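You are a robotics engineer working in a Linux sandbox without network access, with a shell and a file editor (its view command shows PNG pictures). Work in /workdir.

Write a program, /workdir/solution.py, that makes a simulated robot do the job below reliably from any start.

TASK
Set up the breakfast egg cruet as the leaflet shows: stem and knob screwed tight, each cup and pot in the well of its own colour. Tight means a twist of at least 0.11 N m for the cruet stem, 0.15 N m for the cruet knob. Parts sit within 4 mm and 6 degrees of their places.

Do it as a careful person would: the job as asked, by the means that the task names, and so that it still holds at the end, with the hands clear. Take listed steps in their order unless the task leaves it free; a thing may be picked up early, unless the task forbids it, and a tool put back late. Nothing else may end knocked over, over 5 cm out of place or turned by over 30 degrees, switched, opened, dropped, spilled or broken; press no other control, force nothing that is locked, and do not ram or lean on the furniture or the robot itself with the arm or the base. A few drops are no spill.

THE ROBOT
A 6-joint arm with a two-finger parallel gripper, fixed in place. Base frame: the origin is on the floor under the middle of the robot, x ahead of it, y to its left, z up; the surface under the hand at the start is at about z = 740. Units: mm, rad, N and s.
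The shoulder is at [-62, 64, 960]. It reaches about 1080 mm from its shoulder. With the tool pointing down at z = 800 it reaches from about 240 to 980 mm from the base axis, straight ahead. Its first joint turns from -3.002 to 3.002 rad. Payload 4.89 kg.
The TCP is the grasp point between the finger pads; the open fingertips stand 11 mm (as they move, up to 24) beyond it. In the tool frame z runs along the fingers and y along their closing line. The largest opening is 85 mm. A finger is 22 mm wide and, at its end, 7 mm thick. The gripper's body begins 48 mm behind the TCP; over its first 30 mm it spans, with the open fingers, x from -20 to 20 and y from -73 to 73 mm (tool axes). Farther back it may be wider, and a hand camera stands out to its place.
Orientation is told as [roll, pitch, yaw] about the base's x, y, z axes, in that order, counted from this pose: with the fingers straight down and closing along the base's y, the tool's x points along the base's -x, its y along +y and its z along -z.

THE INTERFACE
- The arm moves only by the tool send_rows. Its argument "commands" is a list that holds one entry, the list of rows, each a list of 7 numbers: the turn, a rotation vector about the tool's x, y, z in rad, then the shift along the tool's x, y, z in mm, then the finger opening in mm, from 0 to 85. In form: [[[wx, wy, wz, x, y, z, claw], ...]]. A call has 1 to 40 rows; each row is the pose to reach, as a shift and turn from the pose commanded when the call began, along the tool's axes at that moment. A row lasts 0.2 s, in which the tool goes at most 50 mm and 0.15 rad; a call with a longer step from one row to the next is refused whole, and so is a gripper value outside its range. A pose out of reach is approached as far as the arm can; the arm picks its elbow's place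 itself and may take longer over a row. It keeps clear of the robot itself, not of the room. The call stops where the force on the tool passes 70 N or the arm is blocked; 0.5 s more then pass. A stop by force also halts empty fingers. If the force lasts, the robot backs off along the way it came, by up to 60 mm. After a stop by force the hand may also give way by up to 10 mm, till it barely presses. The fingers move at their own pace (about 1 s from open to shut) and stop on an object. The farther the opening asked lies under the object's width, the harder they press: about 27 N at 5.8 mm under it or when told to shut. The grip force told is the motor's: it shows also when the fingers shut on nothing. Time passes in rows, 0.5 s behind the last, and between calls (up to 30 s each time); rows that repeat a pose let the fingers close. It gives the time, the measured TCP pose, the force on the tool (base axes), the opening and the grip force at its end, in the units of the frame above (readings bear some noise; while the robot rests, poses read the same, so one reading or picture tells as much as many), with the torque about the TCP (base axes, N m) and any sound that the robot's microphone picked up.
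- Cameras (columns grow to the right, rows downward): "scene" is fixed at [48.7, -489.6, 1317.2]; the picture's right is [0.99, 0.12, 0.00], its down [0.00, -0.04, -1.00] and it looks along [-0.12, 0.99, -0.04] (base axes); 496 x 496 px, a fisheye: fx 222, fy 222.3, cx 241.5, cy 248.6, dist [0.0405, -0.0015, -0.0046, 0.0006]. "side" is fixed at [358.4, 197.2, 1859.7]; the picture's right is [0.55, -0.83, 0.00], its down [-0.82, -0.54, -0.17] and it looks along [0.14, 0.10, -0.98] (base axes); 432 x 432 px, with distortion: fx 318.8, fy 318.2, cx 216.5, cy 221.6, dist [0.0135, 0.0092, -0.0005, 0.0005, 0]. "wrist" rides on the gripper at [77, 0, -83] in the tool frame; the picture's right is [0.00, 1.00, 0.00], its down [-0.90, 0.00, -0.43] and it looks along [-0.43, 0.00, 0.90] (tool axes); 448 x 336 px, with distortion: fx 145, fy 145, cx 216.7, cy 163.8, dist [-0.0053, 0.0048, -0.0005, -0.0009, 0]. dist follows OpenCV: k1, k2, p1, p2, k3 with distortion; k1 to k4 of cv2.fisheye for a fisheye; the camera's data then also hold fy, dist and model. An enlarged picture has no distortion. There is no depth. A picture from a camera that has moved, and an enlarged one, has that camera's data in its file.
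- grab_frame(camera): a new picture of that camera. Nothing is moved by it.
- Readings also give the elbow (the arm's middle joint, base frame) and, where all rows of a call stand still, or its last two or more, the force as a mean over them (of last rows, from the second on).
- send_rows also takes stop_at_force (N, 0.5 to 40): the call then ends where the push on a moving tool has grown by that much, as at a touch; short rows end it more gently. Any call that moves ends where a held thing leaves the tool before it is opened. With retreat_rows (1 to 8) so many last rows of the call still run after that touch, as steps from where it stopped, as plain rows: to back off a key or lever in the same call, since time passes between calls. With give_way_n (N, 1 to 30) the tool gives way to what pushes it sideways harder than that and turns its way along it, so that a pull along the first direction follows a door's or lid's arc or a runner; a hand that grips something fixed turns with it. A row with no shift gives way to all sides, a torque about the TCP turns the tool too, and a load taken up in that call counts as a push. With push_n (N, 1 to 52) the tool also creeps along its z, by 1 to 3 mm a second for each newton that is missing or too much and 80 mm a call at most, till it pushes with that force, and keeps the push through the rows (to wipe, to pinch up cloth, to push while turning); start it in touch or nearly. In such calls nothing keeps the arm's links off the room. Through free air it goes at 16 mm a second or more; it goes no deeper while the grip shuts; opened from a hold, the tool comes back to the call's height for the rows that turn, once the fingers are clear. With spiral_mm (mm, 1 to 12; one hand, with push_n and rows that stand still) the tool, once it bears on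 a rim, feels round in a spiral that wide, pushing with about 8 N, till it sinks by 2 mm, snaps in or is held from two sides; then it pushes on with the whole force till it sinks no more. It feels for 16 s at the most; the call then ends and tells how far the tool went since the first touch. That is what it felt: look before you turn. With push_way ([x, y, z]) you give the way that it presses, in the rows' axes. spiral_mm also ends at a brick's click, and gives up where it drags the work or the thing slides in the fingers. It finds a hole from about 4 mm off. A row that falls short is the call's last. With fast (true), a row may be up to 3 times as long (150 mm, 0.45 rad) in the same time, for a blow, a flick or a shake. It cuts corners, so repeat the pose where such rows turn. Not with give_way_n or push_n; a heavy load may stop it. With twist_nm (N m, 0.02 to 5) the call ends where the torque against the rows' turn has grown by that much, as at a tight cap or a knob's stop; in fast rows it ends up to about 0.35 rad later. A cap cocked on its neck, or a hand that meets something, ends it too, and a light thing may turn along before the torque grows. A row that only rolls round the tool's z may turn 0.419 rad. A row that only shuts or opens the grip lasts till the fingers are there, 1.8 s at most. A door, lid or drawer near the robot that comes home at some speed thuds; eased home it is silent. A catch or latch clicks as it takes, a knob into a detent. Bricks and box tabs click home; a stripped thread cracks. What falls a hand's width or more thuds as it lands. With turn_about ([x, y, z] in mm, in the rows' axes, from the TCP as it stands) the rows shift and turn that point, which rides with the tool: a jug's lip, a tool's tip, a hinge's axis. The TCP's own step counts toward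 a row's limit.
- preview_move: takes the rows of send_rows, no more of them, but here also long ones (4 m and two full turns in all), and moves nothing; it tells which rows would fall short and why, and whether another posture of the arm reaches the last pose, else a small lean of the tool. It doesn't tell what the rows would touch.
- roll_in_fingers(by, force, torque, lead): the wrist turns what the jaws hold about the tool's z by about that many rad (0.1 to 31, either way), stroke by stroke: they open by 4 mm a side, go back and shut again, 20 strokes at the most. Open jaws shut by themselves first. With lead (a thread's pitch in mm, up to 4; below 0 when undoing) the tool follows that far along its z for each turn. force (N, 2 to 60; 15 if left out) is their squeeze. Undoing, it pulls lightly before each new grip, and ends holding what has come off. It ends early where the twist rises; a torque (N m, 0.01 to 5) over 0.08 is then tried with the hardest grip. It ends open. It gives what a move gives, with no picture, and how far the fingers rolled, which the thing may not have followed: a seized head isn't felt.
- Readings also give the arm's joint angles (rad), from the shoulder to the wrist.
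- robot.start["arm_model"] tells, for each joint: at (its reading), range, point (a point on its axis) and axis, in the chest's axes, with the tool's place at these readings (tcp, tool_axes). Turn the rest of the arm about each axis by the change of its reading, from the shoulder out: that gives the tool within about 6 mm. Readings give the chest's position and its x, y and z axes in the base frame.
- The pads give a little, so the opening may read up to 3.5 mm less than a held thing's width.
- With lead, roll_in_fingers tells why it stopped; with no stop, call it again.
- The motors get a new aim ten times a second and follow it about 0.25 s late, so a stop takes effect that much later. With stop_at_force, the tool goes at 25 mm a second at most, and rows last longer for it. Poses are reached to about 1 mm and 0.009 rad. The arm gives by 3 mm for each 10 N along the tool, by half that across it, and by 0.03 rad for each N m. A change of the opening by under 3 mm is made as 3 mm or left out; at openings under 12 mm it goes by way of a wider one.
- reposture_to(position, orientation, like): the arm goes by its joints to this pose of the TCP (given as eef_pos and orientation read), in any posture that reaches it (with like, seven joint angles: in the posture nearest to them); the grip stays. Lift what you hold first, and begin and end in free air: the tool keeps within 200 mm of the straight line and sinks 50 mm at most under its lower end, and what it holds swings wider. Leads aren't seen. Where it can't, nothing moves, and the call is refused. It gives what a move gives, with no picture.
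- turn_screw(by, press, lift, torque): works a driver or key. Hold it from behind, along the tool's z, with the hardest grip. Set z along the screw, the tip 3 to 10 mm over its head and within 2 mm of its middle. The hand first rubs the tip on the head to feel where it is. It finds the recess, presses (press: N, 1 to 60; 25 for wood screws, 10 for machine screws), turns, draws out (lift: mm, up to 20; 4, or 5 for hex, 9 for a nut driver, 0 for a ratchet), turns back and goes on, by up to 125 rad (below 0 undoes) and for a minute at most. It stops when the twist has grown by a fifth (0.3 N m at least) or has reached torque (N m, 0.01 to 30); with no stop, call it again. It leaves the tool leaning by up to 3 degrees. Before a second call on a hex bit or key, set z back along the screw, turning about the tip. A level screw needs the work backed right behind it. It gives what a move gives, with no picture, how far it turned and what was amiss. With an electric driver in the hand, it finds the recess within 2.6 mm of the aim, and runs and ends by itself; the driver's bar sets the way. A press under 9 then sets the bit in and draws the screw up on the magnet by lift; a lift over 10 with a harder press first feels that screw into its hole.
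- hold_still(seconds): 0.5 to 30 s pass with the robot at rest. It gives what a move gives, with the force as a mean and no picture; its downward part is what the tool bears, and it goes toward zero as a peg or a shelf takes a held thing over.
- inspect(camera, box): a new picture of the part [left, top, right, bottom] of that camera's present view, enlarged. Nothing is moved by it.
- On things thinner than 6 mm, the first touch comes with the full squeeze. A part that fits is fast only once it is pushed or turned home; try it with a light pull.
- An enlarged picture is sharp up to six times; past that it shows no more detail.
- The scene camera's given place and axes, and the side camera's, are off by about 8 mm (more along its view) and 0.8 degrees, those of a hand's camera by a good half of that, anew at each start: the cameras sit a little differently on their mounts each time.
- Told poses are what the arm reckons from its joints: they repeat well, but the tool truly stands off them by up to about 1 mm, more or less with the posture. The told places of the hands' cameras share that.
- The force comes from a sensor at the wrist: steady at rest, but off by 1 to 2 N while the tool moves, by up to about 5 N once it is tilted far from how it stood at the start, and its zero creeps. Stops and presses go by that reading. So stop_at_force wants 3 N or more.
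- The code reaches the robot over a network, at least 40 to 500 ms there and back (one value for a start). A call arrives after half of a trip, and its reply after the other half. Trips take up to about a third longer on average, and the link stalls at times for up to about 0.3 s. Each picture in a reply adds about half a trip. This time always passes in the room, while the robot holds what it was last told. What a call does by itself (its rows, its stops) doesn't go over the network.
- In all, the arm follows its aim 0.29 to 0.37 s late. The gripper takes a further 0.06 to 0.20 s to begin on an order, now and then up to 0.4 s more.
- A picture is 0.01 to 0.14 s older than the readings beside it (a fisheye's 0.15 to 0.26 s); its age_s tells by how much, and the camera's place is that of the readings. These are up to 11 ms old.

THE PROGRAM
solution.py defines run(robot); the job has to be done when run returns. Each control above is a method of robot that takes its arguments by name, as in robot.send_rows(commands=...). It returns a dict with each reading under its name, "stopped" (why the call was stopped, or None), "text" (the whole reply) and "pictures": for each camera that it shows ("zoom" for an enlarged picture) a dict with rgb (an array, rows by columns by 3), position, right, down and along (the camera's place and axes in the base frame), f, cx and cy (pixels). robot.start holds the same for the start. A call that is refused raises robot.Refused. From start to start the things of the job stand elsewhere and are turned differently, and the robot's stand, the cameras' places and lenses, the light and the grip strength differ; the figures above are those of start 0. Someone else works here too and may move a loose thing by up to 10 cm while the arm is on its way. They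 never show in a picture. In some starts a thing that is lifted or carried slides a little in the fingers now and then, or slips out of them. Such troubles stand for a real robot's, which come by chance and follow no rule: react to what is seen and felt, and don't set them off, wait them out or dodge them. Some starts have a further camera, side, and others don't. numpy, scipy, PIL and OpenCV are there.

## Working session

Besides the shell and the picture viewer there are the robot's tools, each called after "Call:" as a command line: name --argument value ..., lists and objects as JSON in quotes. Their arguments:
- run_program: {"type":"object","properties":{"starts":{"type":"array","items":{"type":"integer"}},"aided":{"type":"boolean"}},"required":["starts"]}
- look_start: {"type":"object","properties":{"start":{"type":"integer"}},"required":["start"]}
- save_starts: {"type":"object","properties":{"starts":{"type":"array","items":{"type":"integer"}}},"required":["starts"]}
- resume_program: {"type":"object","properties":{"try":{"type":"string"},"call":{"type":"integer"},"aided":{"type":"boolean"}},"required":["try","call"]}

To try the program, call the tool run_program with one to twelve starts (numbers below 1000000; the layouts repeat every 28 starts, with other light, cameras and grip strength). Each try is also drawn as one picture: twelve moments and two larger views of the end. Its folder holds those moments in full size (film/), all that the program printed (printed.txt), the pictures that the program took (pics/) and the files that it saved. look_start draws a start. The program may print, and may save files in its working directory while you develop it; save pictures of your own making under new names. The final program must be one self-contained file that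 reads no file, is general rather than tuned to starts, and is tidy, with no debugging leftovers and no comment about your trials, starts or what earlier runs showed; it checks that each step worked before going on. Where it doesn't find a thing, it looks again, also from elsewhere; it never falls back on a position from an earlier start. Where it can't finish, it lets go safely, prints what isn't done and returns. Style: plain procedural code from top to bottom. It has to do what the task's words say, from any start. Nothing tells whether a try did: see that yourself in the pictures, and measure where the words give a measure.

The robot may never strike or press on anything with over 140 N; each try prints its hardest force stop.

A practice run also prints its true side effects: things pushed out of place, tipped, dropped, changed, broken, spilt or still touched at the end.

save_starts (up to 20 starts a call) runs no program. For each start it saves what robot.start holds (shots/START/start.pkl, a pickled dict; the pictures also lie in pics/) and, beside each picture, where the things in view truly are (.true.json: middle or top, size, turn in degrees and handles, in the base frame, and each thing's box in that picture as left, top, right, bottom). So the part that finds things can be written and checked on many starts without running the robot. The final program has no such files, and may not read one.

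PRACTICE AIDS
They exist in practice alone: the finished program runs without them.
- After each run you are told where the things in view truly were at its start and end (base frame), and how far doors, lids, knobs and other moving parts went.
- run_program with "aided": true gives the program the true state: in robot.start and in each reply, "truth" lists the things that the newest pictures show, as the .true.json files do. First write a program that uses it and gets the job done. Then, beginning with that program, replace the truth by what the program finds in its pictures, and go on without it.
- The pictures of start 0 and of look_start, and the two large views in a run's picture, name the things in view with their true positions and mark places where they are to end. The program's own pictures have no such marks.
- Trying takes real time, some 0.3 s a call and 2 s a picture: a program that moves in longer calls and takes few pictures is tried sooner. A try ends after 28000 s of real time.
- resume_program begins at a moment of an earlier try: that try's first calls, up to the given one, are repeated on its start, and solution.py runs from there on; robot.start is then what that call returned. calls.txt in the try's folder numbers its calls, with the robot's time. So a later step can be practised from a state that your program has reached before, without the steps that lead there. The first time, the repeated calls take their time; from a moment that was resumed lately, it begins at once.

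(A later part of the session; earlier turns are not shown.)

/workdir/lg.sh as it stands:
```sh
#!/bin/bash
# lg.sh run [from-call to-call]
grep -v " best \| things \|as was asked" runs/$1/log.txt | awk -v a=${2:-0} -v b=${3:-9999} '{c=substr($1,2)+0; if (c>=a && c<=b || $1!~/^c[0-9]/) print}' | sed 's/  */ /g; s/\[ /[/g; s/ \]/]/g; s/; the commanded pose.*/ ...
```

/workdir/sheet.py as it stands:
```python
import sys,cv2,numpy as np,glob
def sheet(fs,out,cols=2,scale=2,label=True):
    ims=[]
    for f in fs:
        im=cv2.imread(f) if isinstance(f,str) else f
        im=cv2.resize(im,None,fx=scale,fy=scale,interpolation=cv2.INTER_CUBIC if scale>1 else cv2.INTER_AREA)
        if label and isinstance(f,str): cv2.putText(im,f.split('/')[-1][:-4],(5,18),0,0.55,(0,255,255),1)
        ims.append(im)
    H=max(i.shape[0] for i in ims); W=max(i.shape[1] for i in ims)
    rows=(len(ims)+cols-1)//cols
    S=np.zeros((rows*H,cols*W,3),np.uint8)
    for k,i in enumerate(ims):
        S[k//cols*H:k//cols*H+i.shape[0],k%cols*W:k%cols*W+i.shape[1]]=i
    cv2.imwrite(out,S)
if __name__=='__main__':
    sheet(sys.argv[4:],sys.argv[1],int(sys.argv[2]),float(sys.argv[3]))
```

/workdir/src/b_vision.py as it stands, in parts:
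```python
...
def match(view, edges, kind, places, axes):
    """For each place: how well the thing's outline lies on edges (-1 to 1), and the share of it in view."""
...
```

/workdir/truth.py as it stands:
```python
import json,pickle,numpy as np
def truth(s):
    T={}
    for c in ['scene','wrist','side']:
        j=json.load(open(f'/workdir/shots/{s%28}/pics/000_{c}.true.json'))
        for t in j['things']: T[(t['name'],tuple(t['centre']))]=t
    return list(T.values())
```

```bash
cd /workdir && cat devtail.py; cat > eggs.py <<'E'
import ast,sys,numpy as np,re
for run in sys.argv[1:]:
    calls={}
    for l in open(f'runs/{run}/full.txt'):
        m=re.match(r'(\d+) (\w+).*?time_s: ([\d.]+) \| eef_pos: (\[.*?\]) \| orientation: (\[.*?\]).*finger_gap: ([\d.]+) \| gripper_force: ([\d.]+)',l)
        if m: calls[int(m[1])]=(m[2],m[4],m[5],m[6],m[7])
    last=[]
    for l in open(f'runs/{run}/truths.txt'):
        n,rest=l.split(' ',1); T=ast.literal_eval(rest)
        E=[(x[1],x[2]) for x in T if x[0]=='boiled egg']
        t=sorted(e[1] or 0 for e in E)
        if len(t)==4 and t!=last: print(run,n,E,calls.get(int(n))); last=t
E
python3 eggs.py 017_start30 017_start33 017_start46 017_start50
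```

```text
# ================================================================ development wrapper
import pickle as _pickle, time as _time, traceback as _tb, os as _os
np.set_printoptions(suppress=True, linewidth=250, precision=2)
_S = Record(calls=0, t=0.0, truth={}, log=None, k=0, job=None, t0=_time.time())


def _fmt(a):
    if isinstance(a, Record) and hasattr(a, "kind"):
        return "<%s %s yaw %.1f s %.2f>" % (a.kind, np.round(a.place, 1), np.degrees(bearing(a.axes[:, 0])), a.score)
    if isinstance(a, (float, np.floating)):
        return "%.2f" % a
    return str(a)[:160]


def _true_near(thing):
    word = {"holes": "ring"}.get(thing.kind, thing.kind)
    T = [t for t in _S.now if t["name"].endswith(word)]
    if not T or word not in PROFILES and word != "base":
        return ""
    half = {"base": 15, "spoon": 58, "cup": 23, "ring": 10, "egg": 27.7}.get(word) or max(h for r, h in PROFILES[word]) / 2
    mid = on(thing, 0, 0, half)
    t = min(T, key=lambda t: np.linalg.norm(mid - t["centre"]))
    return "| true-seen %s tilt %s yaw %s" % (np.round(t["centre"] - mid, 1), t.get("tilt"), t.get("yaw"))


def note(*args, view=None, thing=None):
    extra = ""
    if view is not None:
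        _S.k += 1
        v = dict(vars(view)); v["rgb"] = cv2.imencode(".png", view.rgb)[1]; v["free"] = cv2.imencode(".png", view.free)[1]
        job = _S.job
        _pickle.dump((_S.k, args[:2], v, {k: getattr(thing, k) for k in ("kind", "place", "axes", "score")},
                      [{k: getattr(t, k) for k in ("kind", "place", "axes")} for t in job.things], job.pose, job.gap, _S.now), _S.views)
        _S.views.flush()
        extra = "#%d %s" % (_S.k, _true_near(thing))
    print("c%d t%.0f" % (_S.calls, _S.t), *map(_fmt, args), extra, file=_S.log, flush=True)


class _Proxy:
    def __init__(self, robot):
        self._robot, self.start, self.Refused = robot, robot.start, robot.Refused

    def __getattr__(self, name):
        def call(**kw):
            reply = getattr(self._robot, name)(**kw)
            _S.calls += 1
            _S.t = reply.get("time_s", _S.t)
            _S.now = reply.get("truth") or []
            if isinstance(_S.now, dict):
                _S.now = _S.now.get("things", [])
            text = reply.get("text", "")
            odd = [l for l in text.split("\n") if any(w in l for w in ("sound", "heard", "out of reach", "slip", "thud", "crack", "blocked")) or "stopped" in l and not any(w in l for w in ("torque", "as was asked"))]
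            if odd:
                note("!!", name, *odd)
            print(_S.calls, name, {k: (v if k != "commands" else (len(v[0]), np.round(v[0][-1], 2).tolist())) for k, v in kw.items()},
                  "->", text.replace("\n", " | ")[:900], file=_S.full, flush=True)
            if _S.now:
                print(_S.calls, [(t["name"], t["centre"], t.get("tilt"), t.get("yaw")) for t in _S.now], file=_S.truths, flush=True)
            return reply
        return call


_run, _read = run, read


def read(job, reply):
    _S.job = job
    _read(job, reply)


def run(robot):
    _S.log, _S.full, _S.truths, _S.views, _S.now = open("log.txt", "w"), open("full.txt", "w"), open("truths.txt", "w"), open("views.pkl", "wb"), []
    try:
        _run(_Proxy(robot))
    except Exception:
        print(_tb.format_exc(), file=_S.log, flush=True)
        print(_tb.format_exc()[-300:])
    note("end; real seconds", _time.time() - _S.t0, "cpu", _time.process_time())
017_start30 1 [([820.0, 423.0, 768.0], 0), ([943.0, 187.0, 768.0], 0), ([582.0, 257.0, 768.0], 0), ([910.0, 123.0, 768.0], 0)] ('send_rows', '[349.3, 370.9, 1150.6]', '[0.0, -0.253, 0.812]', '85.1', '0.0')
017_start30 310 [([436.0, 438.0, 804.0], 0), ([589.0, 447.0, 824.0], 1), ([582.0, 257.0, 768.0], 0), ([519.0, 518.0, 804.0], 0)] ('send_rows', '[589.9, 446.8, 837.7]', '[0.004, 0.009, 2.873]', '42.5', '31.7')
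017_start30 313 [([436.0, 438.0, 804.0], 0), ([590.0, 448.0, 816.0], 0), ([582.0, 257.0, 768.0], 0), ([519.0, 518.0, 804.0], 0)] ('send_rows', '[591.2, 447.5, 830.0]', '[-0.003, 0.003, 2.873]', '42.5', '32.0')
017_start30 315 [([436.0, 438.0, 804.0], 0), ([590.0, 447.0, 804.0], 1), ([582.0, 257.0, 768.0], 0), ([519.0, 518.0, 804.0], 0)] ('send_rows', '[590.6, 446.2, 818.4]', '[0.004, 0.009, 2.874]', '41.9', '31.8')
017_start30 316 [([436.0, 438.0, 804.0], 0), ([589.0, 442.0, 805.0], 4), ([582.0, 257.0, 768.0], 0), ([519.0, 518.0, 804.0], 0)] ('send_rows', '[590.6, 446.2, 818.5]', '[0.004, 0.009, 2.874]', '52.0', '0.0')
017_start30 317 [([436.0, 438.0, 804.0], 0), ([590.0, 449.0, 804.0], 21), ([582.0, 257.0, 768.0], 0), ([519.0, 518.0, 804.0], 0)] ('send_rows', '[590.6, 446.8, 893.1]', '[0.004, 0.009, 2.874]', '52.0', '0.1')
017_start30 335 [([436.0, 438.0, 804.0], 0), ([590.0, 449.0, 804.0], 21), ([507.0, 365.0, 804.0], 1), ([519.0, 518.0, 804.0], 0)] ('send_rows', '[506.6, 363.6, 818.3]', '[0.002, -0.012, 1.178]', '41.9', '32.6')
017_start30 336 [([436.0, 438.0, 804.0], 0), ([590.0, 449.0, 804.0], 21), ([507.0, 365.0, 804.0], 0), ([519.0, 518.0, 804.0], 0)] ('send_rows', '[506.6, 363.6, 818.3]', '[0.002, -0.012, 1.178]', '52.0', '0.1')
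017_start33 1 [([407.0, -454.0, 768.0], 0), ([490.0, -520.0, 768.0], 0), ([578.0, -746.0, 768.0], 0), ([506.0, -606.0, 768.0], 0)] ('send_rows', '[497.3, -181.0, 1150.2]', '[0.002, -0.248, -0.342]', '85.2', '0.0')
017_start33 287 [([407.0, -454.0, 768.0], 0), ([491.0, -519.0, 768.0], 1), ([578.0, -746.0, 768.0], 0), ([506.0, -606.0, 768.0], 0)] ('send_rows', '[490.9, -519.2, 782.2]', '[0.003, 0.003, -1.047]', '41.9', '36.6')
017_start33 288 [([407.0, -454.0, 768.0], 0), ([490.0, -520.0, 792.0], 0), ([578.0, -746.0, 768.0], 0), ([506.0, -606.0, 768.0], 0)] ('send_rows', '[490.9, -519.5, 807.0]', '[-0.009, 0.002, -1.047]', '41.9', '36.0')
017_start33 289 [([407.0, -454.0, 768.0], 0), ([605.0, -411.0, 883.0], 1), ([578.0, -746.0, 768.0], 0), ([506.0, -606.0, 768.0], 0)] ('send_rows', '[605.1, -410.5, 897.4]', '[0.002, 0.0, 0.878]', '41.9', '35.9')
017_start33 293 [([407.0, -454.0, 768.0], 0), ([656.0, -337.0, 817.0], 0), ([578.0, -746.0, 768.0], 0), ([506.0, -606.0, 768.0], 0)] ('send_rows', '[656.3, -336.1, 831.4]', '[-0.005, -0.003, 1.965]', '41.9', '36.1')
017_start33 294 [([407.0, -454.0, 768.0], 0), ([656.0, -337.0, 817.0], 1), ([578.0, -746.0, 768.0], 0), ([506.0, -606.0, 768.0], 0)] ('send_rows', '[656.5, -336.2, 831.3]', '[0.001, -0.007, 1.965]', '41.9', '35.7')
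017_start33 296 [([407.0, -454.0, 768.0], 0), ([657.0, -337.0, 804.0], 0), ([578.0, -746.0, 768.0], 0), ([506.0, -606.0, 768.0], 0)] ('send_rows', '[657.1, -336.3, 818.2]', '[0.002, -0.005, 1.965]', '51.5', '0.0')
017_start33 310 [([407.0, -454.0, 768.0], 0), ([657.0, -337.0, 804.0], 0), ([578.0, -746.0, 768.0], 0), ([532.0, -174.0, 849.0], 1)] ('send_rows', '[531.9, -174.2, 864.0]', '[-0.002, 0.007, -1.965]', '41.5', '36.1')
017_start33 311 [([407.0, -454.0, 768.0], 0), ([657.0, -337.0, 804.0], 0), ([578.0, -746.0, 768.0], 0), ([657.0, -221.0, 824.0], 0)] ('send_rows', '[656.8, -220.5, 839.1]', '[0.0, -0.002, -1.965]', '41.5', '35.7')
017_start33 335 [([557.0, -338.0, 816.0], 1), ([657.0, -337.0, 804.0], 0), ([578.0, -746.0, 768.0], 0), ([656.0, -221.0, 804.0], 0)] ('send_rows', '[557.7, -337.0, 830.4]', '[-0.006, -0.003, 0.52]', '41.9', '35.6')
017_start33 336 [([557.0, -337.0, 804.0], 0), ([657.0, -337.0, 804.0], 0), ([578.0, -746.0, 768.0], 0), ([656.0, -221.0, 804.0], 0)] ('send_rows', '[557.3, -336.7, 818.7]', '[0.005, -0.002, 0.52]', '41.9', '35.5')
017_start33 351 [([557.0, -337.0, 804.0], 0), ([657.0, -337.0, 804.0], 0), ([451.0, -224.0, 852.0], 1), ([656.0, -221.0, 804.0], 0)] ('send_rows', '[452.3, -224.6, 865.9]', '[-0.011, -0.068, -0.737]', '41.9', '35.4')
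017_start33 356 [([557.0, -337.0, 804.0], 0), ([657.0, -337.0, 804.0], 0), ([556.0, -222.0, 816.0], 2), ([656.0, -221.0, 804.0], 0)] ('send_rows', '[556.7, -221.9, 830.2]', '[0.0, -0.07, -0.66]', '41.9', '35.1')
017_start33 358 [([557.0, -337.0, 804.0], 0), ([657.0, -337.0, 804.0], 0), ([553.0, -225.0, 805.0], 4), ([656.0, -221.0, 804.0], 0)] ('send_rows', '[556.5, -221.9, 819.2]', '[0.0, -0.068, -0.66]', '51.5', '0.1')
017_start33 359 [([557.0, -337.0, 804.0], 0), ([657.0, -337.0, 804.0], 0), ([556.0, -221.0, 805.0], 14), ([656.0, -221.0, 804.0], 0)] ('send_rows', '[553.8, -220.6, 894.2]', '[0.0, -0.07, -0.66]', '51.5', '0.1')
017_start46 1 [([756.0, 33.0, 768.0], 0), ([745.0, 544.0, 768.0], 0), ([831.0, 62.0, 768.0], 0), ([647.0, 353.0, 768.0], 0)] ('send_rows', '[434.1, 226.9, 1149.5]', '[-0.004, -0.248, 0.482]', '85.1', '0.1')
017_start46 306 [([756.0, 33.0, 768.0], 0), ([745.0, 544.0, 768.0], 0), ([831.0, 62.0, 768.0], 0), ([646.0, 354.0, 792.0], 1)] ('send_rows', '[646.5, 354.1, 807.2]', '[0.0, 0.005, 0.396]', '42.0', '21.2')
017_start46 307 [([756.0, 33.0, 768.0], 0), ([745.0, 544.0, 768.0], 0), ([831.0, 62.0, 768.0], 0), ([497.0, 386.0, 823.0], 0)] ('send_rows', '[496.9, 386.1, 837.6]', '[0.0, -0.005, 0.92]', '42.0', '21.6')
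017_start46 345 [([364.0, 331.0, 854.0], 1), ([593.0, 449.0, 804.0], 0), ([831.0, 62.0, 768.0], 0), ([498.0, 386.0, 804.0], 0)] ('send_rows', '[364.0, 331.1, 868.6]', '[0.005, 0.002, 0.114]', '42.0', '22.2')
017_start46 346 [([440.0, 468.0, 823.0], 0), ([593.0, 449.0, 804.0], 0), ([831.0, 62.0, 768.0], 0), ([498.0, 386.0, 804.0], 0)] ('send_rows', '[439.7, 469.0, 837.9]', '[0.0, -0.005, 0.129]', '42.0', '21.9')
017_start46 367 [([442.0, 469.0, 804.0], 0), ([593.0, 449.0, 804.0], 0), ([539.0, 533.0, 823.0], 1), ([498.0, 386.0, 804.0], 0)] ('send_rows', '[538.3, 534.7, 836.6]', '[-0.005, -0.004, -1.569]', '41.2', '20.6')
017_start46 370 [([442.0, 469.0, 804.0], 0), ([593.0, 449.0, 804.0], 0), ([539.0, 532.0, 815.0], 0), ([498.0, 386.0, 804.0], 0)] ('send_rows', '[538.7, 533.2, 829.1]', '[0.007, 0.0, -1.578]', '41.2', '21.4')
017_start46 371 [([442.0, 469.0, 804.0], 0), ([593.0, 449.0, 804.0], 0), ([539.0, 532.0, 816.0], 1), ([498.0, 386.0, 804.0], 0)] ('send_rows', '[538.9, 533.7, 829.4]', '[-0.005, -0.004, -1.569]', '41.2', '20.6')
017_start46 373 [([442.0, 469.0, 804.0], 0), ([593.0, 449.0, 804.0], 0), ([541.0, 534.0, 805.0], 17), ([498.0, 386.0, 804.0], 0)] ('send_rows', '[538.5, 534.2, 818.1]', '[0.002, -0.009, -1.569]', '52.1', '0.0')
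017_start46 374 [([442.0, 469.0, 804.0], 0), ([593.0, 449.0, 804.0], 0), ([538.0, 533.0, 804.0], 11), ([498.0, 386.0, 804.0], 0)] ('send_rows', '[538.2, 534.1, 892.8]', '[0.002, -0.009, -1.569]', '52.4', '0.0')
017_start50 1 [([1000.0, 33.0, 768.0], 0), ([833.0, 24.0, 768.0], 0), ([846.0, 398.0, 768.0], 0), ([685.0, 61.0, 768.0], 0)] ('send_rows', '[512.7, -87.2, 1149.8]', '[0.0, -0.248, -0.166]', '85.1', '0.1')
017_start50 275 [([1000.0, 33.0, 768.0], 0), ([833.0, 24.0, 768.0], 0), ([846.0, 398.0, 768.0], 0), ([685.0, 60.0, 768.0], 1)] ('send_rows', '[684.3, 59.7, 781.8]', '[-0.005, -0.002, -0.134]', '42.0', '29.7')
017_start50 292 [([1000.0, 33.0, 768.0], 0), ([833.0, 23.0, 768.0], 1), ([846.0, 398.0, 768.0], 0), ([632.0, 193.0, 804.0], 1)] ('send_rows', '[832.3, 22.8, 781.9]', '[0.0, -0.003, -0.133]', '42.0', '31.2')
017_start50 300 [([1000.0, 33.0, 768.0], 0), ([719.0, 270.0, 805.0], 2), ([846.0, 398.0, 768.0], 0), ([632.0, 193.0, 804.0], 1)] ('send_rows', '[716.7, 275.1, 818.5]', '[0.0, -0.005, 0.527]', '52.4', '0.1')
017_start50 301 [([1000.0, 33.0, 768.0], 0), ([717.0, 275.0, 804.0], 11), ([846.0, 398.0, 768.0], 0), ([632.0, 193.0, 804.0], 1)] ('send_rows', '[716.8, 275.0, 893.8]', '[0.0, -0.005, 0.527]', '52.4', '0.1')
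017_start50 335 [([648.0, 347.0, 824.0], 1), ([717.0, 275.0, 804.0], 11), ([563.0, 268.0, 804.0], 0), ([632.0, 193.0, 804.0], 1)] ('send_rows', '[647.7, 346.7, 837.9]', '[0.005, -0.14, 0.658]', '41.6', '30.1')
017_start50 338 [([648.0, 348.0, 816.0], 0), ([717.0, 275.0, 804.0], 11), ([563.0, 268.0, 804.0], 0), ([632.0, 193.0, 804.0], 1)] ('send_rows', '[648.1, 347.3, 829.6]', '[-0.005, -0.14, 0.66]', '41.6', '29.8')
```

```bash
cd /workdir && for a in "30 313 318" "33 356 360" "46 371 375" "50 298 302" "29 300 345"; do set -- $a; echo == $a; ./lg.sh 017_start$1 $2 $3 | grep -v "hold\|board\|support\|confirm"; done; python3 - <<'E'
import ast,re
for s,ns in ((30,(314,315,316,317)),(33,(357,358,359)),(46,(372,373,374)),(50,(299,300,301))):
    for l in open(f'/workdir/runs/017_start{s}/truths.txt'):
        n,rest=l.split(' ',1)
        if int(n) in ns:
            print(s,n,[x for x in ast.literal_eval(rest) if 'cup' in x[0] or 'base' in x[0]])
    for l in open(f'/workdir/runs/017_start{s}/full.txt'):
        if int(l.split()[0]) in ns: print(l[:420])
E
```

```text
== 30 313 318
c314 t859 over egg [-0.25 0.07 -0.14 0 0] 
c315 t862 lowered egg 0.26 [0.15 -0.73 0.26 0 0] [0.3 0.5 1.1] 41.90 
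c318 t866 seated egg <egg [590.3 446.9 775.6] yaw 44.5 s 0.52> [0.58 -0.4 -0.71] 0.67 #50 | [-0.3 1.8 0.7] tilt 21 yaw -78.0
== 33 356 360
c356 t929 over egg [0.36 -0.02 0.18 0 0] 
c357 t932 lowered egg 1.18 [0.16 -0.12 1.18 0 0] [-1 0.9 2.2] 41.90 
c360 t936 seated egg <egg [555.2 -222.4 775.9] yaw 90.1 s 0.57> [-0.58 -0.87 -0.15] 2.15 #59 | [0 0.7 1.4] tilt 14 yaw -48.0
== 46 371 375
c371 t888 over egg [0.36 -0.11 0.25 0 0] 
c372 t892 lowered egg 0.95 [-0.04 0.39 0.95 0 0.01] [0 0.1 0.8] 41.20 
c375 t895 seated egg <egg [537.8 534 776.4] yaw 33.7 s 0.48> [-0.81 0.09 0.12] 1.03 #66 | [-0.1 -0.6 -0.1] tilt 11 yaw 101.0
== 50 298 302
c298 t818 over egg [0.14 -0.19 -0.22 0 0] 
c299 t821 lowered egg 0.48 [0.04 0.01 0.48 0 0] [0 -1.2 0.1] 42.00 
c302 t825 seated egg <egg [717 273.8 777.1] yaw 43.7 s 0.47> [0.63 -0.96 0.88] 1.74 #48 | [0.2 0.4 -0.7] tilt 11 yaw 160.0
== 29 300 345
c300 t816 closed egg 41.60 [-0.07 -0.39 0.32 0 0] [0.1 -0.5 -0.2] 
c307 t827 over egg [-0.29 0.49 0.48 0 0.01] 
c308 t831 lowered egg 1.38 [0.11 -0.01 1.38 0 0] [0.3 0.3 0.3] 41.10 
c311 t834 seated egg <egg [543.8 188.4 776.7] yaw 135.7 s 0.97> [1.12 0.15 0.64] 1.39 #48 | [-0.3 0.1 -0.4] tilt 2 yaw 28.0
c320 t850 closed egg 41.10 [-0.09 0.38 0.42 0 0] [-0.6 0 -0.4] 
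c327 t863 over egg [-0.59 0 -0.29 0 0] 
c328 t866 lowered egg 1.01 [-0.89 -0.2 1.01 0 0.01] [-0.4 -0.5 0.7] 41.10 
c331 t869 seated egg <egg [459.8 268 776.8] yaw 135.7 s 0.88> [0 -0.69 0.67] 0.46 #52 | [-0.5 -1 -0.5] tilt 1 yaw -32.0
c341 t902 closed spoon 5.30 [-0.23 0.34 0.26 0 0] [-0.2 0 -0.5] 
30 314 [('cruet base', [513.0, 442.0, 755.0], 0, 44.0), ('red egg cup', [507.0, 365.0, 773.0], 0, -127.0), ('yellow egg cup', [590.0, 447.0, 773.0], 0, 144.0), ('green egg cup', [436.0, 438.0, 773.0], 0, -66.0), ('blue egg cup', [520.0, 519.0, 773.0], 0, -114.0)]
30 315 [('cruet base', [513.0, 442.0, 755.0], 0, 44.0), ('red egg cup', [507.0, 365.0, 773.0], 0, -127.0), ('yellow egg cup', [590.0, 447.0, 773.0], 0, 144.0), ('green egg cup', [436.0, 438.0, 773.0], 0, -66.0), ('blue egg cup', [520.0, 519.0, 773.0], 0, -114.0)]
30 316 [('cruet base', [513.0, 442.0, 755.0], 0, 44.0), ('red egg cup', [507.0, 365.0, 773.0], 0, -127.0), ('yellow egg cup', [589.0, 445.0, 774.0], 2, 146.0), ('green egg cup', [436.0, 438.0, 773.0], 0, -66.0), ('blue egg cup', [520.0, 519.0, 773.0], 0, -114.0)]
30 317 [('cruet base', [513.0, 442.0, 755.0], 0, 44.0), ('red egg cup', [507.0, 365.0, 773.0], 0, -127.0), ('yellow egg cup', [589.0, 446.0, 773.0], 0, 146.0), ('green egg cup', [436.0, 438.0, 773.0], 0, -66.0), ('blue egg cup', [520.0, 519.0, 773.0], 0, -114.0)]
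314 send_rows {'commands': (2, [-0.0, 0.0, 0.0, -0.57, 0.75, -0.15, 0.0])} -> time_s: 858.8 | eef_pos: [590.2, 447.0, 830.0] | orientation: [-0.003, 0.003, 2.874] | wrist_force: [0.4, 0.5, 0.1] | ft_torque: [-0.07, 0.04, 0.03] | finger_gap: 42.5 | gripper_force: 31.5 | joint angles: [0.506, 0.654, 0.0, 1.529, 2.189, 1.571, -2.368] | elbow: [283.0, 132.1, 1297.1] | joints allow a turn about the tool's z of: [5.411, -0
315 send_rows {'commands': (20, [-0.0, 0.0, 0.0, 0.2, 0.07, 21.86, 0.0]), 'stop_at_force': 4.0} -> time_s: 862.4 | eef_pos: [590.6, 446.2, 818.4] | orientation: [0.004, 0.009, 2.874] | wrist_force: [0.3, 0.5, 1.1] | ft_torque: [-0.06, 0.03, 0.04] | finger_gap: 41.9 | gripper_force: 31.8 | joint angles: [0.508, 0.672, 0.0, 1.536, 2.211, 1.58, -2.367] | elbow: [288.0, 135.0, 1292.8] | joints allow a turn about the tool
316 send_rows {'commands': (2, [0.0, 0.0, 0.0, 0.0, 0.0, 0.0, 52.0])} -> time_s: 863.8 | eef_pos: [590.6, 446.2, 818.5] | orientation: [0.004, 0.009, 2.874] | wrist_force: [0.4, 0.6, 0.8] | mean force: [0.36, 0.69, 0.78] | ft_torque: [-0.06, 0.04, 0.04] | finger_gap: 52.0 | gripper_force: 0.0 | joint angles: [0.508, 0.672, 0.0, 1.536, 2.21, 1.58, -2.367] | elbow: [288.0, 135.0, 1292.8] | joints allow a turn about the
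317 send_rows {'commands': (5, [0.0, 0.0, 0.0, 0.34, 0.3, -75.0, 52.0])} -> time_s: 865.5 | eef_pos: [590.6, 446.8, 893.1] | orientation: [0.004, 0.009, 2.874] | wrist_force: [0.4, 0.2, 0.0] | mean force: [0.12, -0.03, 0.45] | ft_torque: [-0.04, 0.03, 0.02] | finger_gap: 52.0 | gripper_force: 0.1 | joint angles: [0.508, 0.578, 0.0, 1.473, 2.056, 1.58, -2.365] | elbow: [259.8, 118.9, 1315.9] | joints allow a turn abou
33 357 [('cruet base', [606.0, -279.0, 755.0], 0, -90.0), ('red egg cup', [555.0, -222.0, 773.0], 0, -3.0), ('yellow egg cup', [557.0, -337.0, 773.0], 0, -139.0), ('green egg cup', [656.0, -221.0, 773.0], 0, 134.0), ('blue egg cup', [656.0, -336.0, 773.0], 0, -167.0)]
33 358 [('cruet base', [606.0, -279.0, 755.0], 0, -90.0), ('red egg cup', [555.0, -223.0, 774.0], 4, -3.0), ('yellow egg cup', [557.0, -337.0, 773.0], 0, -139.0), ('green egg cup', [656.0, -221.0, 773.0], 0, 134.0), ('blue egg cup', [656.0, -336.0, 773.0], 0, -167.0)]
33 359 [('cruet base', [606.0, -279.0, 755.0], 0, -90.0), ('red egg cup', [556.0, -221.0, 773.0], 0, -3.0), ('yellow egg cup', [557.0, -337.0, 773.0], 0, -139.0), ('green egg cup', [656.0, -221.0, 773.0], 0, 134.0), ('blue egg cup', [656.0, -336.0, 773.0], 0, -167.0)]
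357 send_rows {'commands': (20, [-0.0, 0.0, -0.0, 1.85, -0.21, 22.1, 0.0]), 'stop_at_force': 4.0} -> time_s: 932.2 | eef_pos: [556.5, -222.0, 819.2] | orientation: [0.0, -0.068, -0.66] | wrist_force: [-1.0, 0.9, 2.2] | ft_torque: [-0.09, -0.19, -0.05] | finger_gap: 41.9 | gripper_force: 35.0 | joint angles: [-0.67, 0.384, 0.0, 2.061, 2.513, 1.571, -0.01] | elbow: [189.1, -93.0, 1354.2] | joints allow a turn about the
358 send_rows {'commands': (2, [0.0, 0.0, 0.0, 0.0, 0.0, 0.0, 52.0])} -> time_s: 933.8 | eef_pos: [556.5, -221.9, 819.2] | orientation: [0.0, -0.068, -0.66] | wrist_force: [-1.0, 1.3, 2.2] | mean force: [-1.17, 1.2, 1.68] | ft_torque: [-0.1, -0.16, -0.06] | finger_gap: 51.5 | gripper_force: 0.1 | joint angles: [-0.67, 0.384, 0.0, 2.061, 2.513, 1.571, -0.01] | elbow: [189.1, -93.0, 1354.2] | joints allow a turn about 
359 send_rows {'commands': (5, [-0.0, 0.0, -0.0, -2.55, 0.0, -74.96, 52.0])} -> time_s: 935.5 | eef_pos: [553.8, -220.6, 894.2] | orientation: [0.0, -0.07, -0.66] | wrist_force: [-0.2, 0.4, 0.5] | mean force: [-0.5, 0.57, 0.96] | ft_torque: [0.0, -0.03, -0.06] | finger_gap: 51.5 | gripper_force: 0.1 | joint angles: [-0.67, 0.239, 0.0, 2.004, 2.313, 1.571, -0.01] | elbow: [143.0, -56.8, 1372.9] | joints allow a turn a
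46 372 [('cruet base', [517.0, 459.0, 755.0], 0, -147.0), ('red egg cup', [538.0, 533.0, 773.0], 0, -8.0), ('yellow egg cup', [442.0, 469.0, 773.0], 0, -126.0), ('green egg cup', [594.0, 449.0, 773.0], 0, -53.0), ('blue egg cup', [497.0, 386.0, 773.0], 0, 58.0)]
46 373 [('cruet base', [517.0, 459.0, 755.0], 0, -147.0), ('red egg cup', [538.0, 533.0, 773.0], 0, -7.0), ('yellow egg cup', [442.0, 469.0, 773.0], 0, -126.0), ('green egg cup', [594.0, 449.0, 773.0], 0, -53.0), ('blue egg cup', [497.0, 386.0, 773.0], 0, 58.0)]
46 374 [('cruet base', [517.0, 459.0, 755.0], 0, -147.0), ('red egg cup', [538.0, 533.0, 773.0], 0, -7.0), ('yellow egg cup', [442.0, 469.0, 773.0], 0, -126.0), ('green egg cup', [594.0, 449.0, 773.0], 0, -53.0), ('blue egg cup', [497.0, 386.0, 773.0], 0, 58.0)]
372 send_rows {'commands': (20, [-0.0, 0.0, 0.0, 0.2, -0.25, 22.25, 0.0]), 'stop_at_force': 4.0} -> time_s: 891.7 | eef_pos: [538.5, 534.2, 818.1] | orientation: [0.002, -0.007, -1.569] | wrist_force: [0.0, 0.1, 0.8] | ft_torque: [-0.01, -0.01, -0.02] | finger_gap: 41.2 | gripper_force: 20.7 | joint angles: [0.654, 0.721, 0.0, 1.442, 2.159, 1.578, 2.224] | elbow: [278.0, 175.9, 1279.0] | joints allow a turn about the
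373 send_rows {'commands': (2, [0.0, 0.0, 0.0, 0.0, 0.0, 0.0, 52.0])} -> time_s: 893.0 | eef_pos: [538.5, 534.2, 818.1] | orientation: [0.002, -0.009, -1.569] | wrist_force: [0.2, -0.1, 0.3] | mean force: [0.27, 0.21, 0.45] | ft_torque: [0.01, 0.0, -0.01] | finger_gap: 52.1 | gripper_force: 0.0 | joint angles: [0.654, 0.721, 0.0, 1.443, 2.161, 1.578, 2.224] | elbow: [278.0, 175.9, 1279.0] | joints allow a turn about 
374 send_rows {'commands': (5, [0.0, -0.0, -0.0, -0.34, 0.15, -75.0, 52.0])} -> time_s: 894.7 | eef_pos: [538.2, 534.1, 892.8] | orientation: [0.002, -0.009, -1.569] | wrist_force: [0.6, 0.4, -0.2] | mean force: [0.22, 0.17, 0.29] | ft_torque: [-0.06, 0.09, -0.02] | finger_gap: 52.4 | gripper_force: 0.0 | joint angles: [0.654, 0.632, 0.0, 1.381, 2.009, 1.578, 2.224] | elbow: [255.0, 158.9, 1303.0] | joints allow a tu
50 299 [('cruet base', [640.0, 271.0, 755.0], 0, -136.0), ('red egg cup', [648.0, 348.0, 773.0], 0, -114.0), ('yellow egg cup', [563.0, 268.0, 773.0], 0, -81.0), ('green egg cup', [717.0, 275.0, 773.0], 0, -48.0), ('blue egg cup', [632.0, 194.0, 773.0], 0, 8.0)]
50 300 [('cruet base', [640.0, 271.0, 755.0], 0, -136.0), ('red egg cup', [648.0, 348.0, 773.0], 0, -114.0), ('yellow egg cup', [563.0, 268.0, 773.0], 0, -81.0), ('green egg cup', [718.0, 273.0, 774.0], 5, -46.0), ('blue egg cup', [632.0, 194.0, 773.0], 0, 8.0)]
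50 301 [('cruet base', [640.0, 271.0, 755.0], 0, -136.0), ('red egg cup', [648.0, 348.0, 773.0], 0, -114.0), ('yellow egg cup', [563.0, 268.0, 773.0], 0, -81.0), ('green egg cup', [717.0, 275.0, 773.0], 0, -46.0), ('blue egg cup', [632.0, 194.0, 773.0], 0, 8.0)]
299 send_rows {'commands': (20, [0.0, 0.0, -0.0, 0.13, 0.21, 21.78, 0.0]), 'stop_at_force': 4.0} -> time_s: 821.4 | eef_pos: [716.7, 275.0, 818.5] | orientation: [0.0, -0.005, 0.527] | wrist_force: [0.0, -1.2, 0.1] | ft_torque: [0.17, -0.02, 0.03] | finger_gap: 42.0 | gripper_force: 30.6 | joint angles: [0.206, 0.707, 0.0, 1.471, 2.182, 1.569, -0.319] | elbow: [328.0, 63.1, 1283.0] | joints allow a turn about the too
300 send_rows {'commands': (2, [0.0, 0.0, 0.0, 0.0, 0.0, 0.0, 52.0])} -> time_s: 822.8 | eef_pos: [716.7, 275.1, 818.5] | orientation: [0.0, -0.005, 0.527] | wrist_force: [-0.3, -0.7, -0.1] | mean force: [-0.11, -0.82, -0.17] | ft_torque: [0.17, 0.0, 0.03] | finger_gap: 52.4 | gripper_force: 0.1 | joint angles: [0.206, 0.707, 0.0, 1.471, 2.182, 1.569, -0.319] | elbow: [328.0, 63.1, 1283.0] | joints allow a turn about
301 send_rows {'commands': (5, [-0.0, -0.0, -0.0, -0.19, -0.0, -75.0, 52.0])} -> time_s: 824.6 | eef_pos: [716.8, 275.0, 893.8] | orientation: [0.0, -0.005, 0.527] | wrist_force: [0.0, -0.3, -0.5] | mean force: [-0.34, -0.62, -0.42] | ft_torque: [0.07, 0.02, 0.0] | finger_gap: 52.4 | gripper_force: 0.1 | joint angles: [0.206, 0.616, 0.0, 1.407, 2.028, 1.569, -0.319] | elbow: [299.1, 57.0, 1307.1] | joints allow a tur
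```

```bash
cd /workdir && python3 slides.py $(ls runs | grep ^017) | grep -v "spoon" | head -50; ./lg.sh 017_start46 376 450 | cut -c1-200
```

```text
017_start29 15 carries
   c184 t613 green egg cup moved [ 0.6 -0.3 -5.5] tilt 0 gap 49.5 z 939
017_start30 18 carries
017_start31 17 carries
017_start33 18 carries
017_start34 15 carries
017_start36 18 carries
017_start38 16 carries
017_start39 17 carries
017_start42 18 carries
017_start45 18 carries
017_start46 15 carries
017_start50 10 carries
c377 t910 board <rack [455.2 830.8 740] yaw -45.6 s 0.58> [0.3 0.39 0] #67 
c384 t921 closed spoon 5.10 [-0.42 0.1 0.85 0 0] [-0.3 -0.1 -0.3] 
c388 t930 hold spoon 5.10 0.25 [-0.3 0.5 0] [0.1 0.2] 0.22 [0 0.3 -0.1] [0.1 0.4] *0.45 [-8.5 -0.2 -19.5] [0.6 -7.4] #68 | [-1.5 0.2 -19] tilt 0 yaw -57.0
c389 t930 support ring <holes [517.9 459.1 848] yaw 31.3 s 0.59> [0.68 -0.11 -0.01] #69 | [-0.8 -0.2 0] tilt 0 yaw -56.0
c389 t930 STUCK the hand has no room there 
c391 t935 hold spoon 5.10 0.53 [0.7 -0.7 0] [0.8 0.9] *0.69 [1.9 -0.1 -0.2] [0.5 2.1] 0.64 [29.3 0 11.3] [0.2 21] #70 | [-4.1 -3 -17] tilt 8 yaw 11.0
c393 t938 over spoon [2.17 0.1 4.37 0 0] 
c394 t939 lowered spoon 8.17 [3.07 -0.4 8.17 0 0.01] [1.9 0.6 0.4] 6.10 
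c397 t941 hold spoon 6.10 *0.67 [0 0 0] [0.1 0.3] 0.67 [0.1 0 -0.3] [0.1 0.3] 0.73 [3.3 1.6 11] [-0.6 0.5] #71 | [-5.8 -2.5 -8.3] tilt 9 yaw 10.0
c399 t944 over spoon [1.06 0.14 3.93 0 0] 
c400 t946 lowered spoon 1.63 [1.26 -0.16 1.63 0 -0.01] [0.9 0.4 -2.2] 5.10 
c405 t956 board <rack [455.1 830.2 740] yaw -46.0 s 0.74> [-0.12 -0.58 0] #72 
c410 t965 closed spoon 5.10 [-0.14 0.4 -0.25 0 -0.01] [0.2 -0.3 -0.3] 
c414 t974 hold spoon 5.10 *0.68 [-0.5 0.4 0] [-0.4 0] 0.69 [-1.8 0.4 0.6] [-0.4 -0.4] 0.63 [1.2 0.3 -3.1] [-0.2 9.3] #73 | [0 -0.4 -0.3] tilt 0 yaw -149.0
c415 t974 support ring <holes [517.7 459.5 847.9] yaw 32.8 s 0.49> [-0.13 0.42 -0.05] #74 | [-0.7 -0.6 0.1] tilt 0 yaw -56.0
c417 t977 over spoon [0.3 0.2 0.38 0 0] 
c418 t979 lowered spoon 69.08 [0.2 0.1 69.08 0 0] [-0.9 0.3 1.9] 5.10 
c421 t981 hold spoon 5.10 *0.72 [-0.5 0.5 0] [-0.2 -0.4] 0.72 [-1.1 0.6 0.7] [-0.2 -0.3] 0.64 [3.5 0.3 -7.4] [-0.1 5.1] #75 | [-0.1 -0.4 -0.4] tilt 1 yaw -147.0
c422 t981 support ring <holes [517.5 459.8 847.9] yaw 34.7 s 0.45> [-0.18 0.28 -0.08] #76 | [-0.5 -0.8 0.1] tilt 0 yaw -56.0
c424 t984 over spoon [0.3 -0.34 0.09 0 0] 
c427 t991 lowered spoon 8.29 [-0.7 0.16 8.29 -0.01 0] [-0.5 0.9 1.5] 5.10 
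c430 t994 seated spoon <head [498.3 487.6 785.6] yaw -145.3 s 0.35> [-0.25 0.39 0.12] 0.52 #77 
c433 t1001 board <rack [455 830.5 740] yaw -45.9 s 0.64> [-0.12 0.26 0] #78 
c440 t1011 closed spoon 5.10 [0.52 -0.08 -0.66 0 -0.01] [0.3 -0.3 -0.3] 
c446 t1027 !! send_rows stopped in row 2: the force on the tool passed its limit at 74 N (the readings are from after the stop)
c447 t1027 hold spoon 5.10 *0.43 [-0.4 0.5 0] [-0.6 -0.5] 0.44 [-2.4 0.8 -0.2] [-0.7 -1.9] 0.31 [-43.2 -0.3 -0.4] [0.2 -25.1] #79 | [11.7 -18.3 11.4] tilt 25 yaw 125.0
c448 t1027 support ring <holes [517.7 459.5 847.8] yaw 31.8 s 0.56> [0.2 -0.31 -0.03] #80 | [-0.7 -0.5 0.2] tilt 0 yaw -57.0
c450 t1030 over spoon [0.23 0.45 -0.5 0 0] 
```

```bash
cd /workdir && cat vw.py vw2.py dv.py edit.py; nproc; free -g | head -2
```

```text
from dv import *
def load(run):
    out={}
    with open(f'/workdir/runs/{run}/views.pkl','rb') as f:
        while True:
            try: k,args,v,t,things,pose,gap,tr=pickle.load(f)
            except Exception: break
            v=Record(**v); v.rgb=cv2.imdecode(v.rgb,-1); v.free=cv2.imdecode(v.free,-1)
            out[k]=Record(k=k,what=args[0],name=args[1],view=v,thing=Record(**t),things=[Record(**x) for x in things],pose=pose,gap=gap,truth=tr)
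    return out
if __name__=='__main__':
    ims=[]
    for a in sys.argv[1:]:
        run,ks=a.split(':'); L=load(run)
        for k in ks.split(','):
            r=L[int(k)]; im=draw(r.view,[r.thing],1,flip=True); cv2.putText(im,'%s #%s %s'%(run[4:],k,r.what),(4,14),0,.5,(0,255,255),1); ims.append(im)
    sheet(ims,'v/a.png',min(4,len(ims)),.85 if len(ims)>3 else 1)
from vw import *
# vw2.py scale cols run:k,k ...  (overlay drawn thin)
sc=float(sys.argv[1]); cols=int(sys.argv[2]); ims=[]
for a in sys.argv[3:]:
    run,ks=a.split(':'); L=load(run)
    for k in ks.split(','):
        r=L[int(k)]; v=r.view
        uv=project(v,visible_outline(v,r.thing,())[0]); c=(uv.min(0)+uv.max(0))/2; h=max(np.ptp(uv,axis=0).max()/2+12,40)
        z=sc/(2*h); M=np.array([[-z,0,sc/2+z*c[0]],[0,-z,sc/2+z*c[1]]])
        im=cv2.warpAffine(v.rgb[...,::-1].copy(),M,(int(sc),int(sc)),flags=cv2.INTER_CUBIC)
        for u in (uv@M[:,:2].T+M[:,2])[::2]: cv2.circle(im,tuple((u*16).astype(int).tolist()),12,(0,255,0),-1,cv2.LINE_AA,4)
        cv2.putText(im,'%s #%s %s'%(run[9:],k,r.what),(4,14),0,.5,(0,255,255),1); ims.append(im)
sheet(ims,'v/a.png',cols,1)
import glob,pickle,json,time,sys
src=''.join(open(f).read() for f in sorted(glob.glob('/workdir/src/*.py')))
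def note(*a,**k): pass
exec(compile(src,'solution_src','exec'))
from truth import truth
from sheet import sheet
np.set_printoptions(suppress=True,linewidth=200,precision=2)
def draw(view,things,scale=2,col=(0,255,0),im=None,others=(),flip=False):
    if im is None: im=cv2.resize(view.rgb[...,::-1],None,fx=scale,fy=scale,interpolation=cv2.INTER_CUBIC)
    for t in things:
        for u in (project(view,visible_outline(view,t,others)[0])+.5)*scale-.5:
            if abs(u).max()<5000: cv2.circle(im,tuple((u*16).astype(int).tolist()),10,col,-1,cv2.LINE_AA,4)
    return im[::-1,::-1].copy() if flip else im
def shots(run): return {n:p for n,p,*_ in pickle.load(open(f'/workdir/runs/{run}/shots.pkl','rb'))}
def views(run,c=np.zeros(6),gap=85):
    return {n:make_view(Record(pose=np.array(pos),axes=Rotation.from_euler('xyz',ori).as_matrix()@np.diag([-1.,1,-1]),gap=gap,correction=c),p) for n,p,pos,ori in pickle.load(open(f'/workdir/runs/{run}/shots.pkl','rb')) if n!='grip'}
def ortho(v,thing,z,half,px=3):
    x,y=np.meshgrid(np.arange(-half[0],half[0],1/px),np.arange(half[1],-half[1],-1/px))
    P=thing.place+np.dstack([x,y,0*x+z])@thing.axes.T
    return sample(v.rgb,project(v,P))[...,::-1].copy()
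def survey_run(s): return sorted(glob.glob(f'/workdir/runs/01[012]_start{s}'))[-1].split('/')[-1]
def sub(f,*pairs):
    f='/workdir/src/'+{'a':'a_head','b':'b_vision','c':'c_arm','d':'d_scene','e':'e_task'}[f]+'.py'
    s=open(f).read()
    for a,b in pairs:
        assert s.count(a)==1,(a,s.count(a))
        s=s.replace(a,b)
    open(f,'w').write(s)
def redo(f,name,text):
    """replaces a whole function"""
    import re
    f='/workdir/src/'+{'a':'a_head','b':'b_vision','c':'c_arm','d':'d_scene','e':'e_task'}[f]+'.py'
    s=open(f).read()
    m=re.search(r'^def '+name+r'\(.*?(?=^\S|\Z)',s,re.S|re.M); assert m,name
    tail=m.group(0)[len(m.group(0).rstrip('\n')):]
    s=s[:m.start()]+(text.strip('\n')+tail if text else '')+s[m.end():]
    open(f,'w').write(s)
2
               total        used        free      shared  buff/cache   available
Mem:               3           0           3           0           0           3
```

```bash
cd /workdir && awk '$1>=440 && $1<=447' runs/017_start46/full.txt | cut -c1-330; awk '$1>=440 && $1<=447' runs/017_start46/truths.txt | python3 -c "
import sys,ast
for l in sys.stdin:
    n,r=l.split(' ',1); print(n,[x for x in ast.literal_eval(r) if 'spoon' in x[0] or 'rack' in x[0]])"; grep " best " runs/017_start46/log.txt | tail -14; python3 vw2.py 400 4 017_start46:68,73,79,77 017_start29:55,58 017_start38:60,64
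```

```text
440 send_rows {'commands': (2, [0.0, 0.0, 0.0, 0.0, 0.0, 0.0, 0.0])} -> time_s: 1011.2 | eef_pos: [475.3, 809.9, 872.9] | orientation: [0.003, 0.424, -0.803] | wrist_force: [0.3, -0.3, -0.3] | mean force: [0.34, 0.0, -0.23] | ft_torque: [0.06, 0.06, 0.03] | finger_gap: 5.1 | gripper_force: 19.9 | joint angles: [0.838, 1.126, 0.0
441 send_rows {'commands': (9, [0.0, 0.0, 0.0, 34.97, 0.23, -77.47, 0.0])} -> time_s: 1013.7 | eef_pos: [474.6, 809.8, 958.3] | orientation: [0.002, 0.424, -0.803] | wrist_force: [-0.1, -0.4, -0.5] | ft_torque: [0.05, 0.0, -0.01] | finger_gap: 5.1 | gripper_force: 19.6 | joint angles: [0.838, 1.11, 0.0, 0.393, 1.538, 1.148, 1.64
442 send_rows {'commands': (20, [0.54, 0.0, -1.19, -83.1, -222.31, -233.75, 0.0])} -> time_s: 1018.6 | eef_pos: [434.8, 531.7, 1137.3] | orientation: [-0.002, 0.421, 0.508] | wrist_force: [0.7, 0.9, -1.3] | ft_torque: [-0.16, 0.19, 0.01] | finger_gap: 5.1 | gripper_force: 20.3 | joint angles: [0.717, 0.653, 0.0, 0.658, 0.899, 1.
443 send_rows {'commands': (20, [0.68, 0.0, -1.52, -50.61, -114.52, 80.89, 0.0])} -> time_s: 1023.2 | eef_pos: [501.1, 438.3, 1042.3] | orientation: [0.002, 0.425, 2.173] | wrist_force: [0.9, 1.0, -0.3] | ft_torque: [-0.13, 0.08, -0.14] | finger_gap: 5.1 | gripper_force: 19.9 | joint angles: [0.726, 0.365, 0.0, 1.433, 1.74, 1.99
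444 send_rows {'commands': (5, [0.0, -0.0, -0.0, -31.79, -59.79, 46.46, 0.0])} -> time_s: 1024.9 | eef_pos: [545.5, 482.1, 1004.1] | orientation: [0.016, 0.431, 2.18] | wrist_force: [2.2, 3.6, 36.3] | mean force: [1.87, 3.59, 36.38] | ft_torque: [-0.76, 0.77, -0.16] | finger_gap: 13.7 | gripper_force: 21.8 | joint angles: [0.731
445 send_rows {'commands': (3, [0.01, -0.01, 0.01, -6.18, 1.45, 16.28, 0.0])} -> time_s: 1026.2 | eef_pos: [547.1, 484.4, 999.6] | orientation: [-0.026, 0.419, 2.162] | wrist_force: [9.6, 14.1, 60.5] | mean force: [9.81, 13.6, 61.33] | ft_torque: [-0.51, 0.57, -0.11] | finger_gap: 17.3 | gripper_force: 21.8 | joint angles: [0.73
446 send_rows {'commands': (3, [-0.02, 0.0, -0.01, -3.19, 4.63, 12.52, 0.0])} -> time_s: 1027.2 | eef_pos: [547.7, 484.4, 994.5] | orientation: [-0.014, 0.421, 2.168] | wrist_force: [1.3, 2.5, -1.0] | ft_torque: [-0.32, 0.12, -0.16] | finger_gap: 5.1 | gripper_force: 19.2 | joint angles: [0.73, 0.538, 0.0, 1.302, 1.796, 1.99, -1
447 inspect {'camera': 'wrist', 'box': [178, 170, 256, 228]} -> 5.72 times; it has an f, cx and cy of its own
440 [('spoon ring', [517.0, 459.0, 858.0], 0, -56.0), ('egg spoon', [529.0, 212.0, 746.0], 87, -48.0), ('egg spoon', [498.0, 486.0, 844.0], 0, -143.0), ('egg spoon', [474.0, 811.0, 812.0], 0, -46.0), ('egg spoon', [512.0, 772.0, 812.0], 0, -46.0)]
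441 [('spoon ring', [517.0, 459.0, 858.0], 0, -56.0), ('egg spoon', [529.0, 212.0, 746.0], 87, -48.0), ('egg spoon', [498.0, 486.0, 844.0], 0, -143.0), ('egg spoon', [474.0, 811.0, 897.0], 0, -46.0), ('egg spoon', [512.0, 772.0, 812.0], 0, -46.0)]
442 [('spoon ring', [517.0, 459.0, 858.0], 0, -56.0), ('egg spoon', [529.0, 212.0, 746.0], 87, -48.0), ('egg spoon', [498.0, 486.0, 844.0], 0, -143.0), ('egg spoon', [433.0, 530.0, 1076.0], 0, 29.0), ('egg spoon', [512.0, 772.0, 812.0], 0, -46.0)]
443 [('spoon ring', [517.0, 459.0, 858.0], 0, -56.0), ('egg spoon', [529.0, 212.0, 746.0], 87, -48.0), ('egg spoon', [498.0, 486.0, 844.0], 0, -143.0), ('egg spoon', [503.0, 436.0, 981.0], 0, 124.0), ('egg spoon', [512.0, 772.0, 812.0], 0, -46.0)]
444 [('spoon ring', [517.0, 459.0, 858.0], 0, -56.0), ('egg spoon', [529.0, 212.0, 746.0], 87, -48.0), ('egg spoon', [498.0, 486.0, 844.0], 0, -143.0), ('egg spoon', [537.0, 468.0, 953.0], 20, 122.0), ('egg spoon', [512.0, 772.0, 812.0], 0, -46.0)]
445 [('spoon ring', [517.0, 459.0, 858.0], 0, -56.0), ('egg spoon', [529.0, 212.0, 746.0], 87, -48.0), ('egg spoon', [498.0, 486.0, 844.0], 0, -144.0), ('egg spoon', [539.0, 469.0, 950.0], 23, 123.0), ('egg spoon', [512.0, 772.0, 812.0], 0, -46.0)]
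446 [('spoon ring', [517.0, 459.0, 858.0], 0, -57.0), ('egg spoon', [529.0, 212.0, 746.0], 87, -48.0), ('egg spoon', [499.0, 486.0, 844.0], 0, -144.0), ('egg spoon', [561.0, 465.0, 945.0], 25, 125.0), ('egg spoon', [512.0, 772.0, 812.0], 0, -46.0)]
447 [('spoon ring', [517.0, 459.0, 858.0], 0, -57.0), ('egg spoon', [529.0, 212.0, 746.0], 87, -48.0), ('egg spoon', [499.0, 486.0, 844.0], 0, -144.0), ('egg spoon', [561.0, 465.0, 945.0], 25, 125.0), ('egg spoon', [512.0, 772.0, 812.0], 0, -46.0)]
c405 t956 best 3.75 [439.34 846.5  873.15   2.34   0.56] 
c411 t967 best -1.06 [497.16 485.51 904.55   0.55   0.55] 
c415 t974 best -1.68 [496.1  484.8  904.52   0.58   0.55] 
c422 t981 best -2.11 [495.7  484.14 904.51   0.61   0.54] 
c430 t994 best 6.36 [474.88 809.71 873.56  -0.8   -0.42] 
c433 t1001 best 6.24 [474.78 809.98 873.56  -0.8   -0.42] 
c441 t1014 best 0.02 [544.77 480.16 904.75   2.17  -0.42] 
c448 t1027 best -0.97 [546.07 479.25 904.7    2.12  -0.43] 
c456 t1040 best 0.61 [547.18 480.07 904.72   2.15  -0.42] 
c463 t1051 best 1.31 [548.27 479.46 904.65   2.14  -0.42] 
c471 t1064 best 7.96 [511.27 772.26 873.18  -0.8   -0.28] 
c474 t1074 best 7.87 [511.21 772.62 873.18  -0.8   -0.28] 
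c482 t1087 best 1.52 [536.29 430.32 905.72   0.56  -0.28] 
c486 t1094 best 1.14 [536.16 430.75 905.79   0.56  -0.29] 
```

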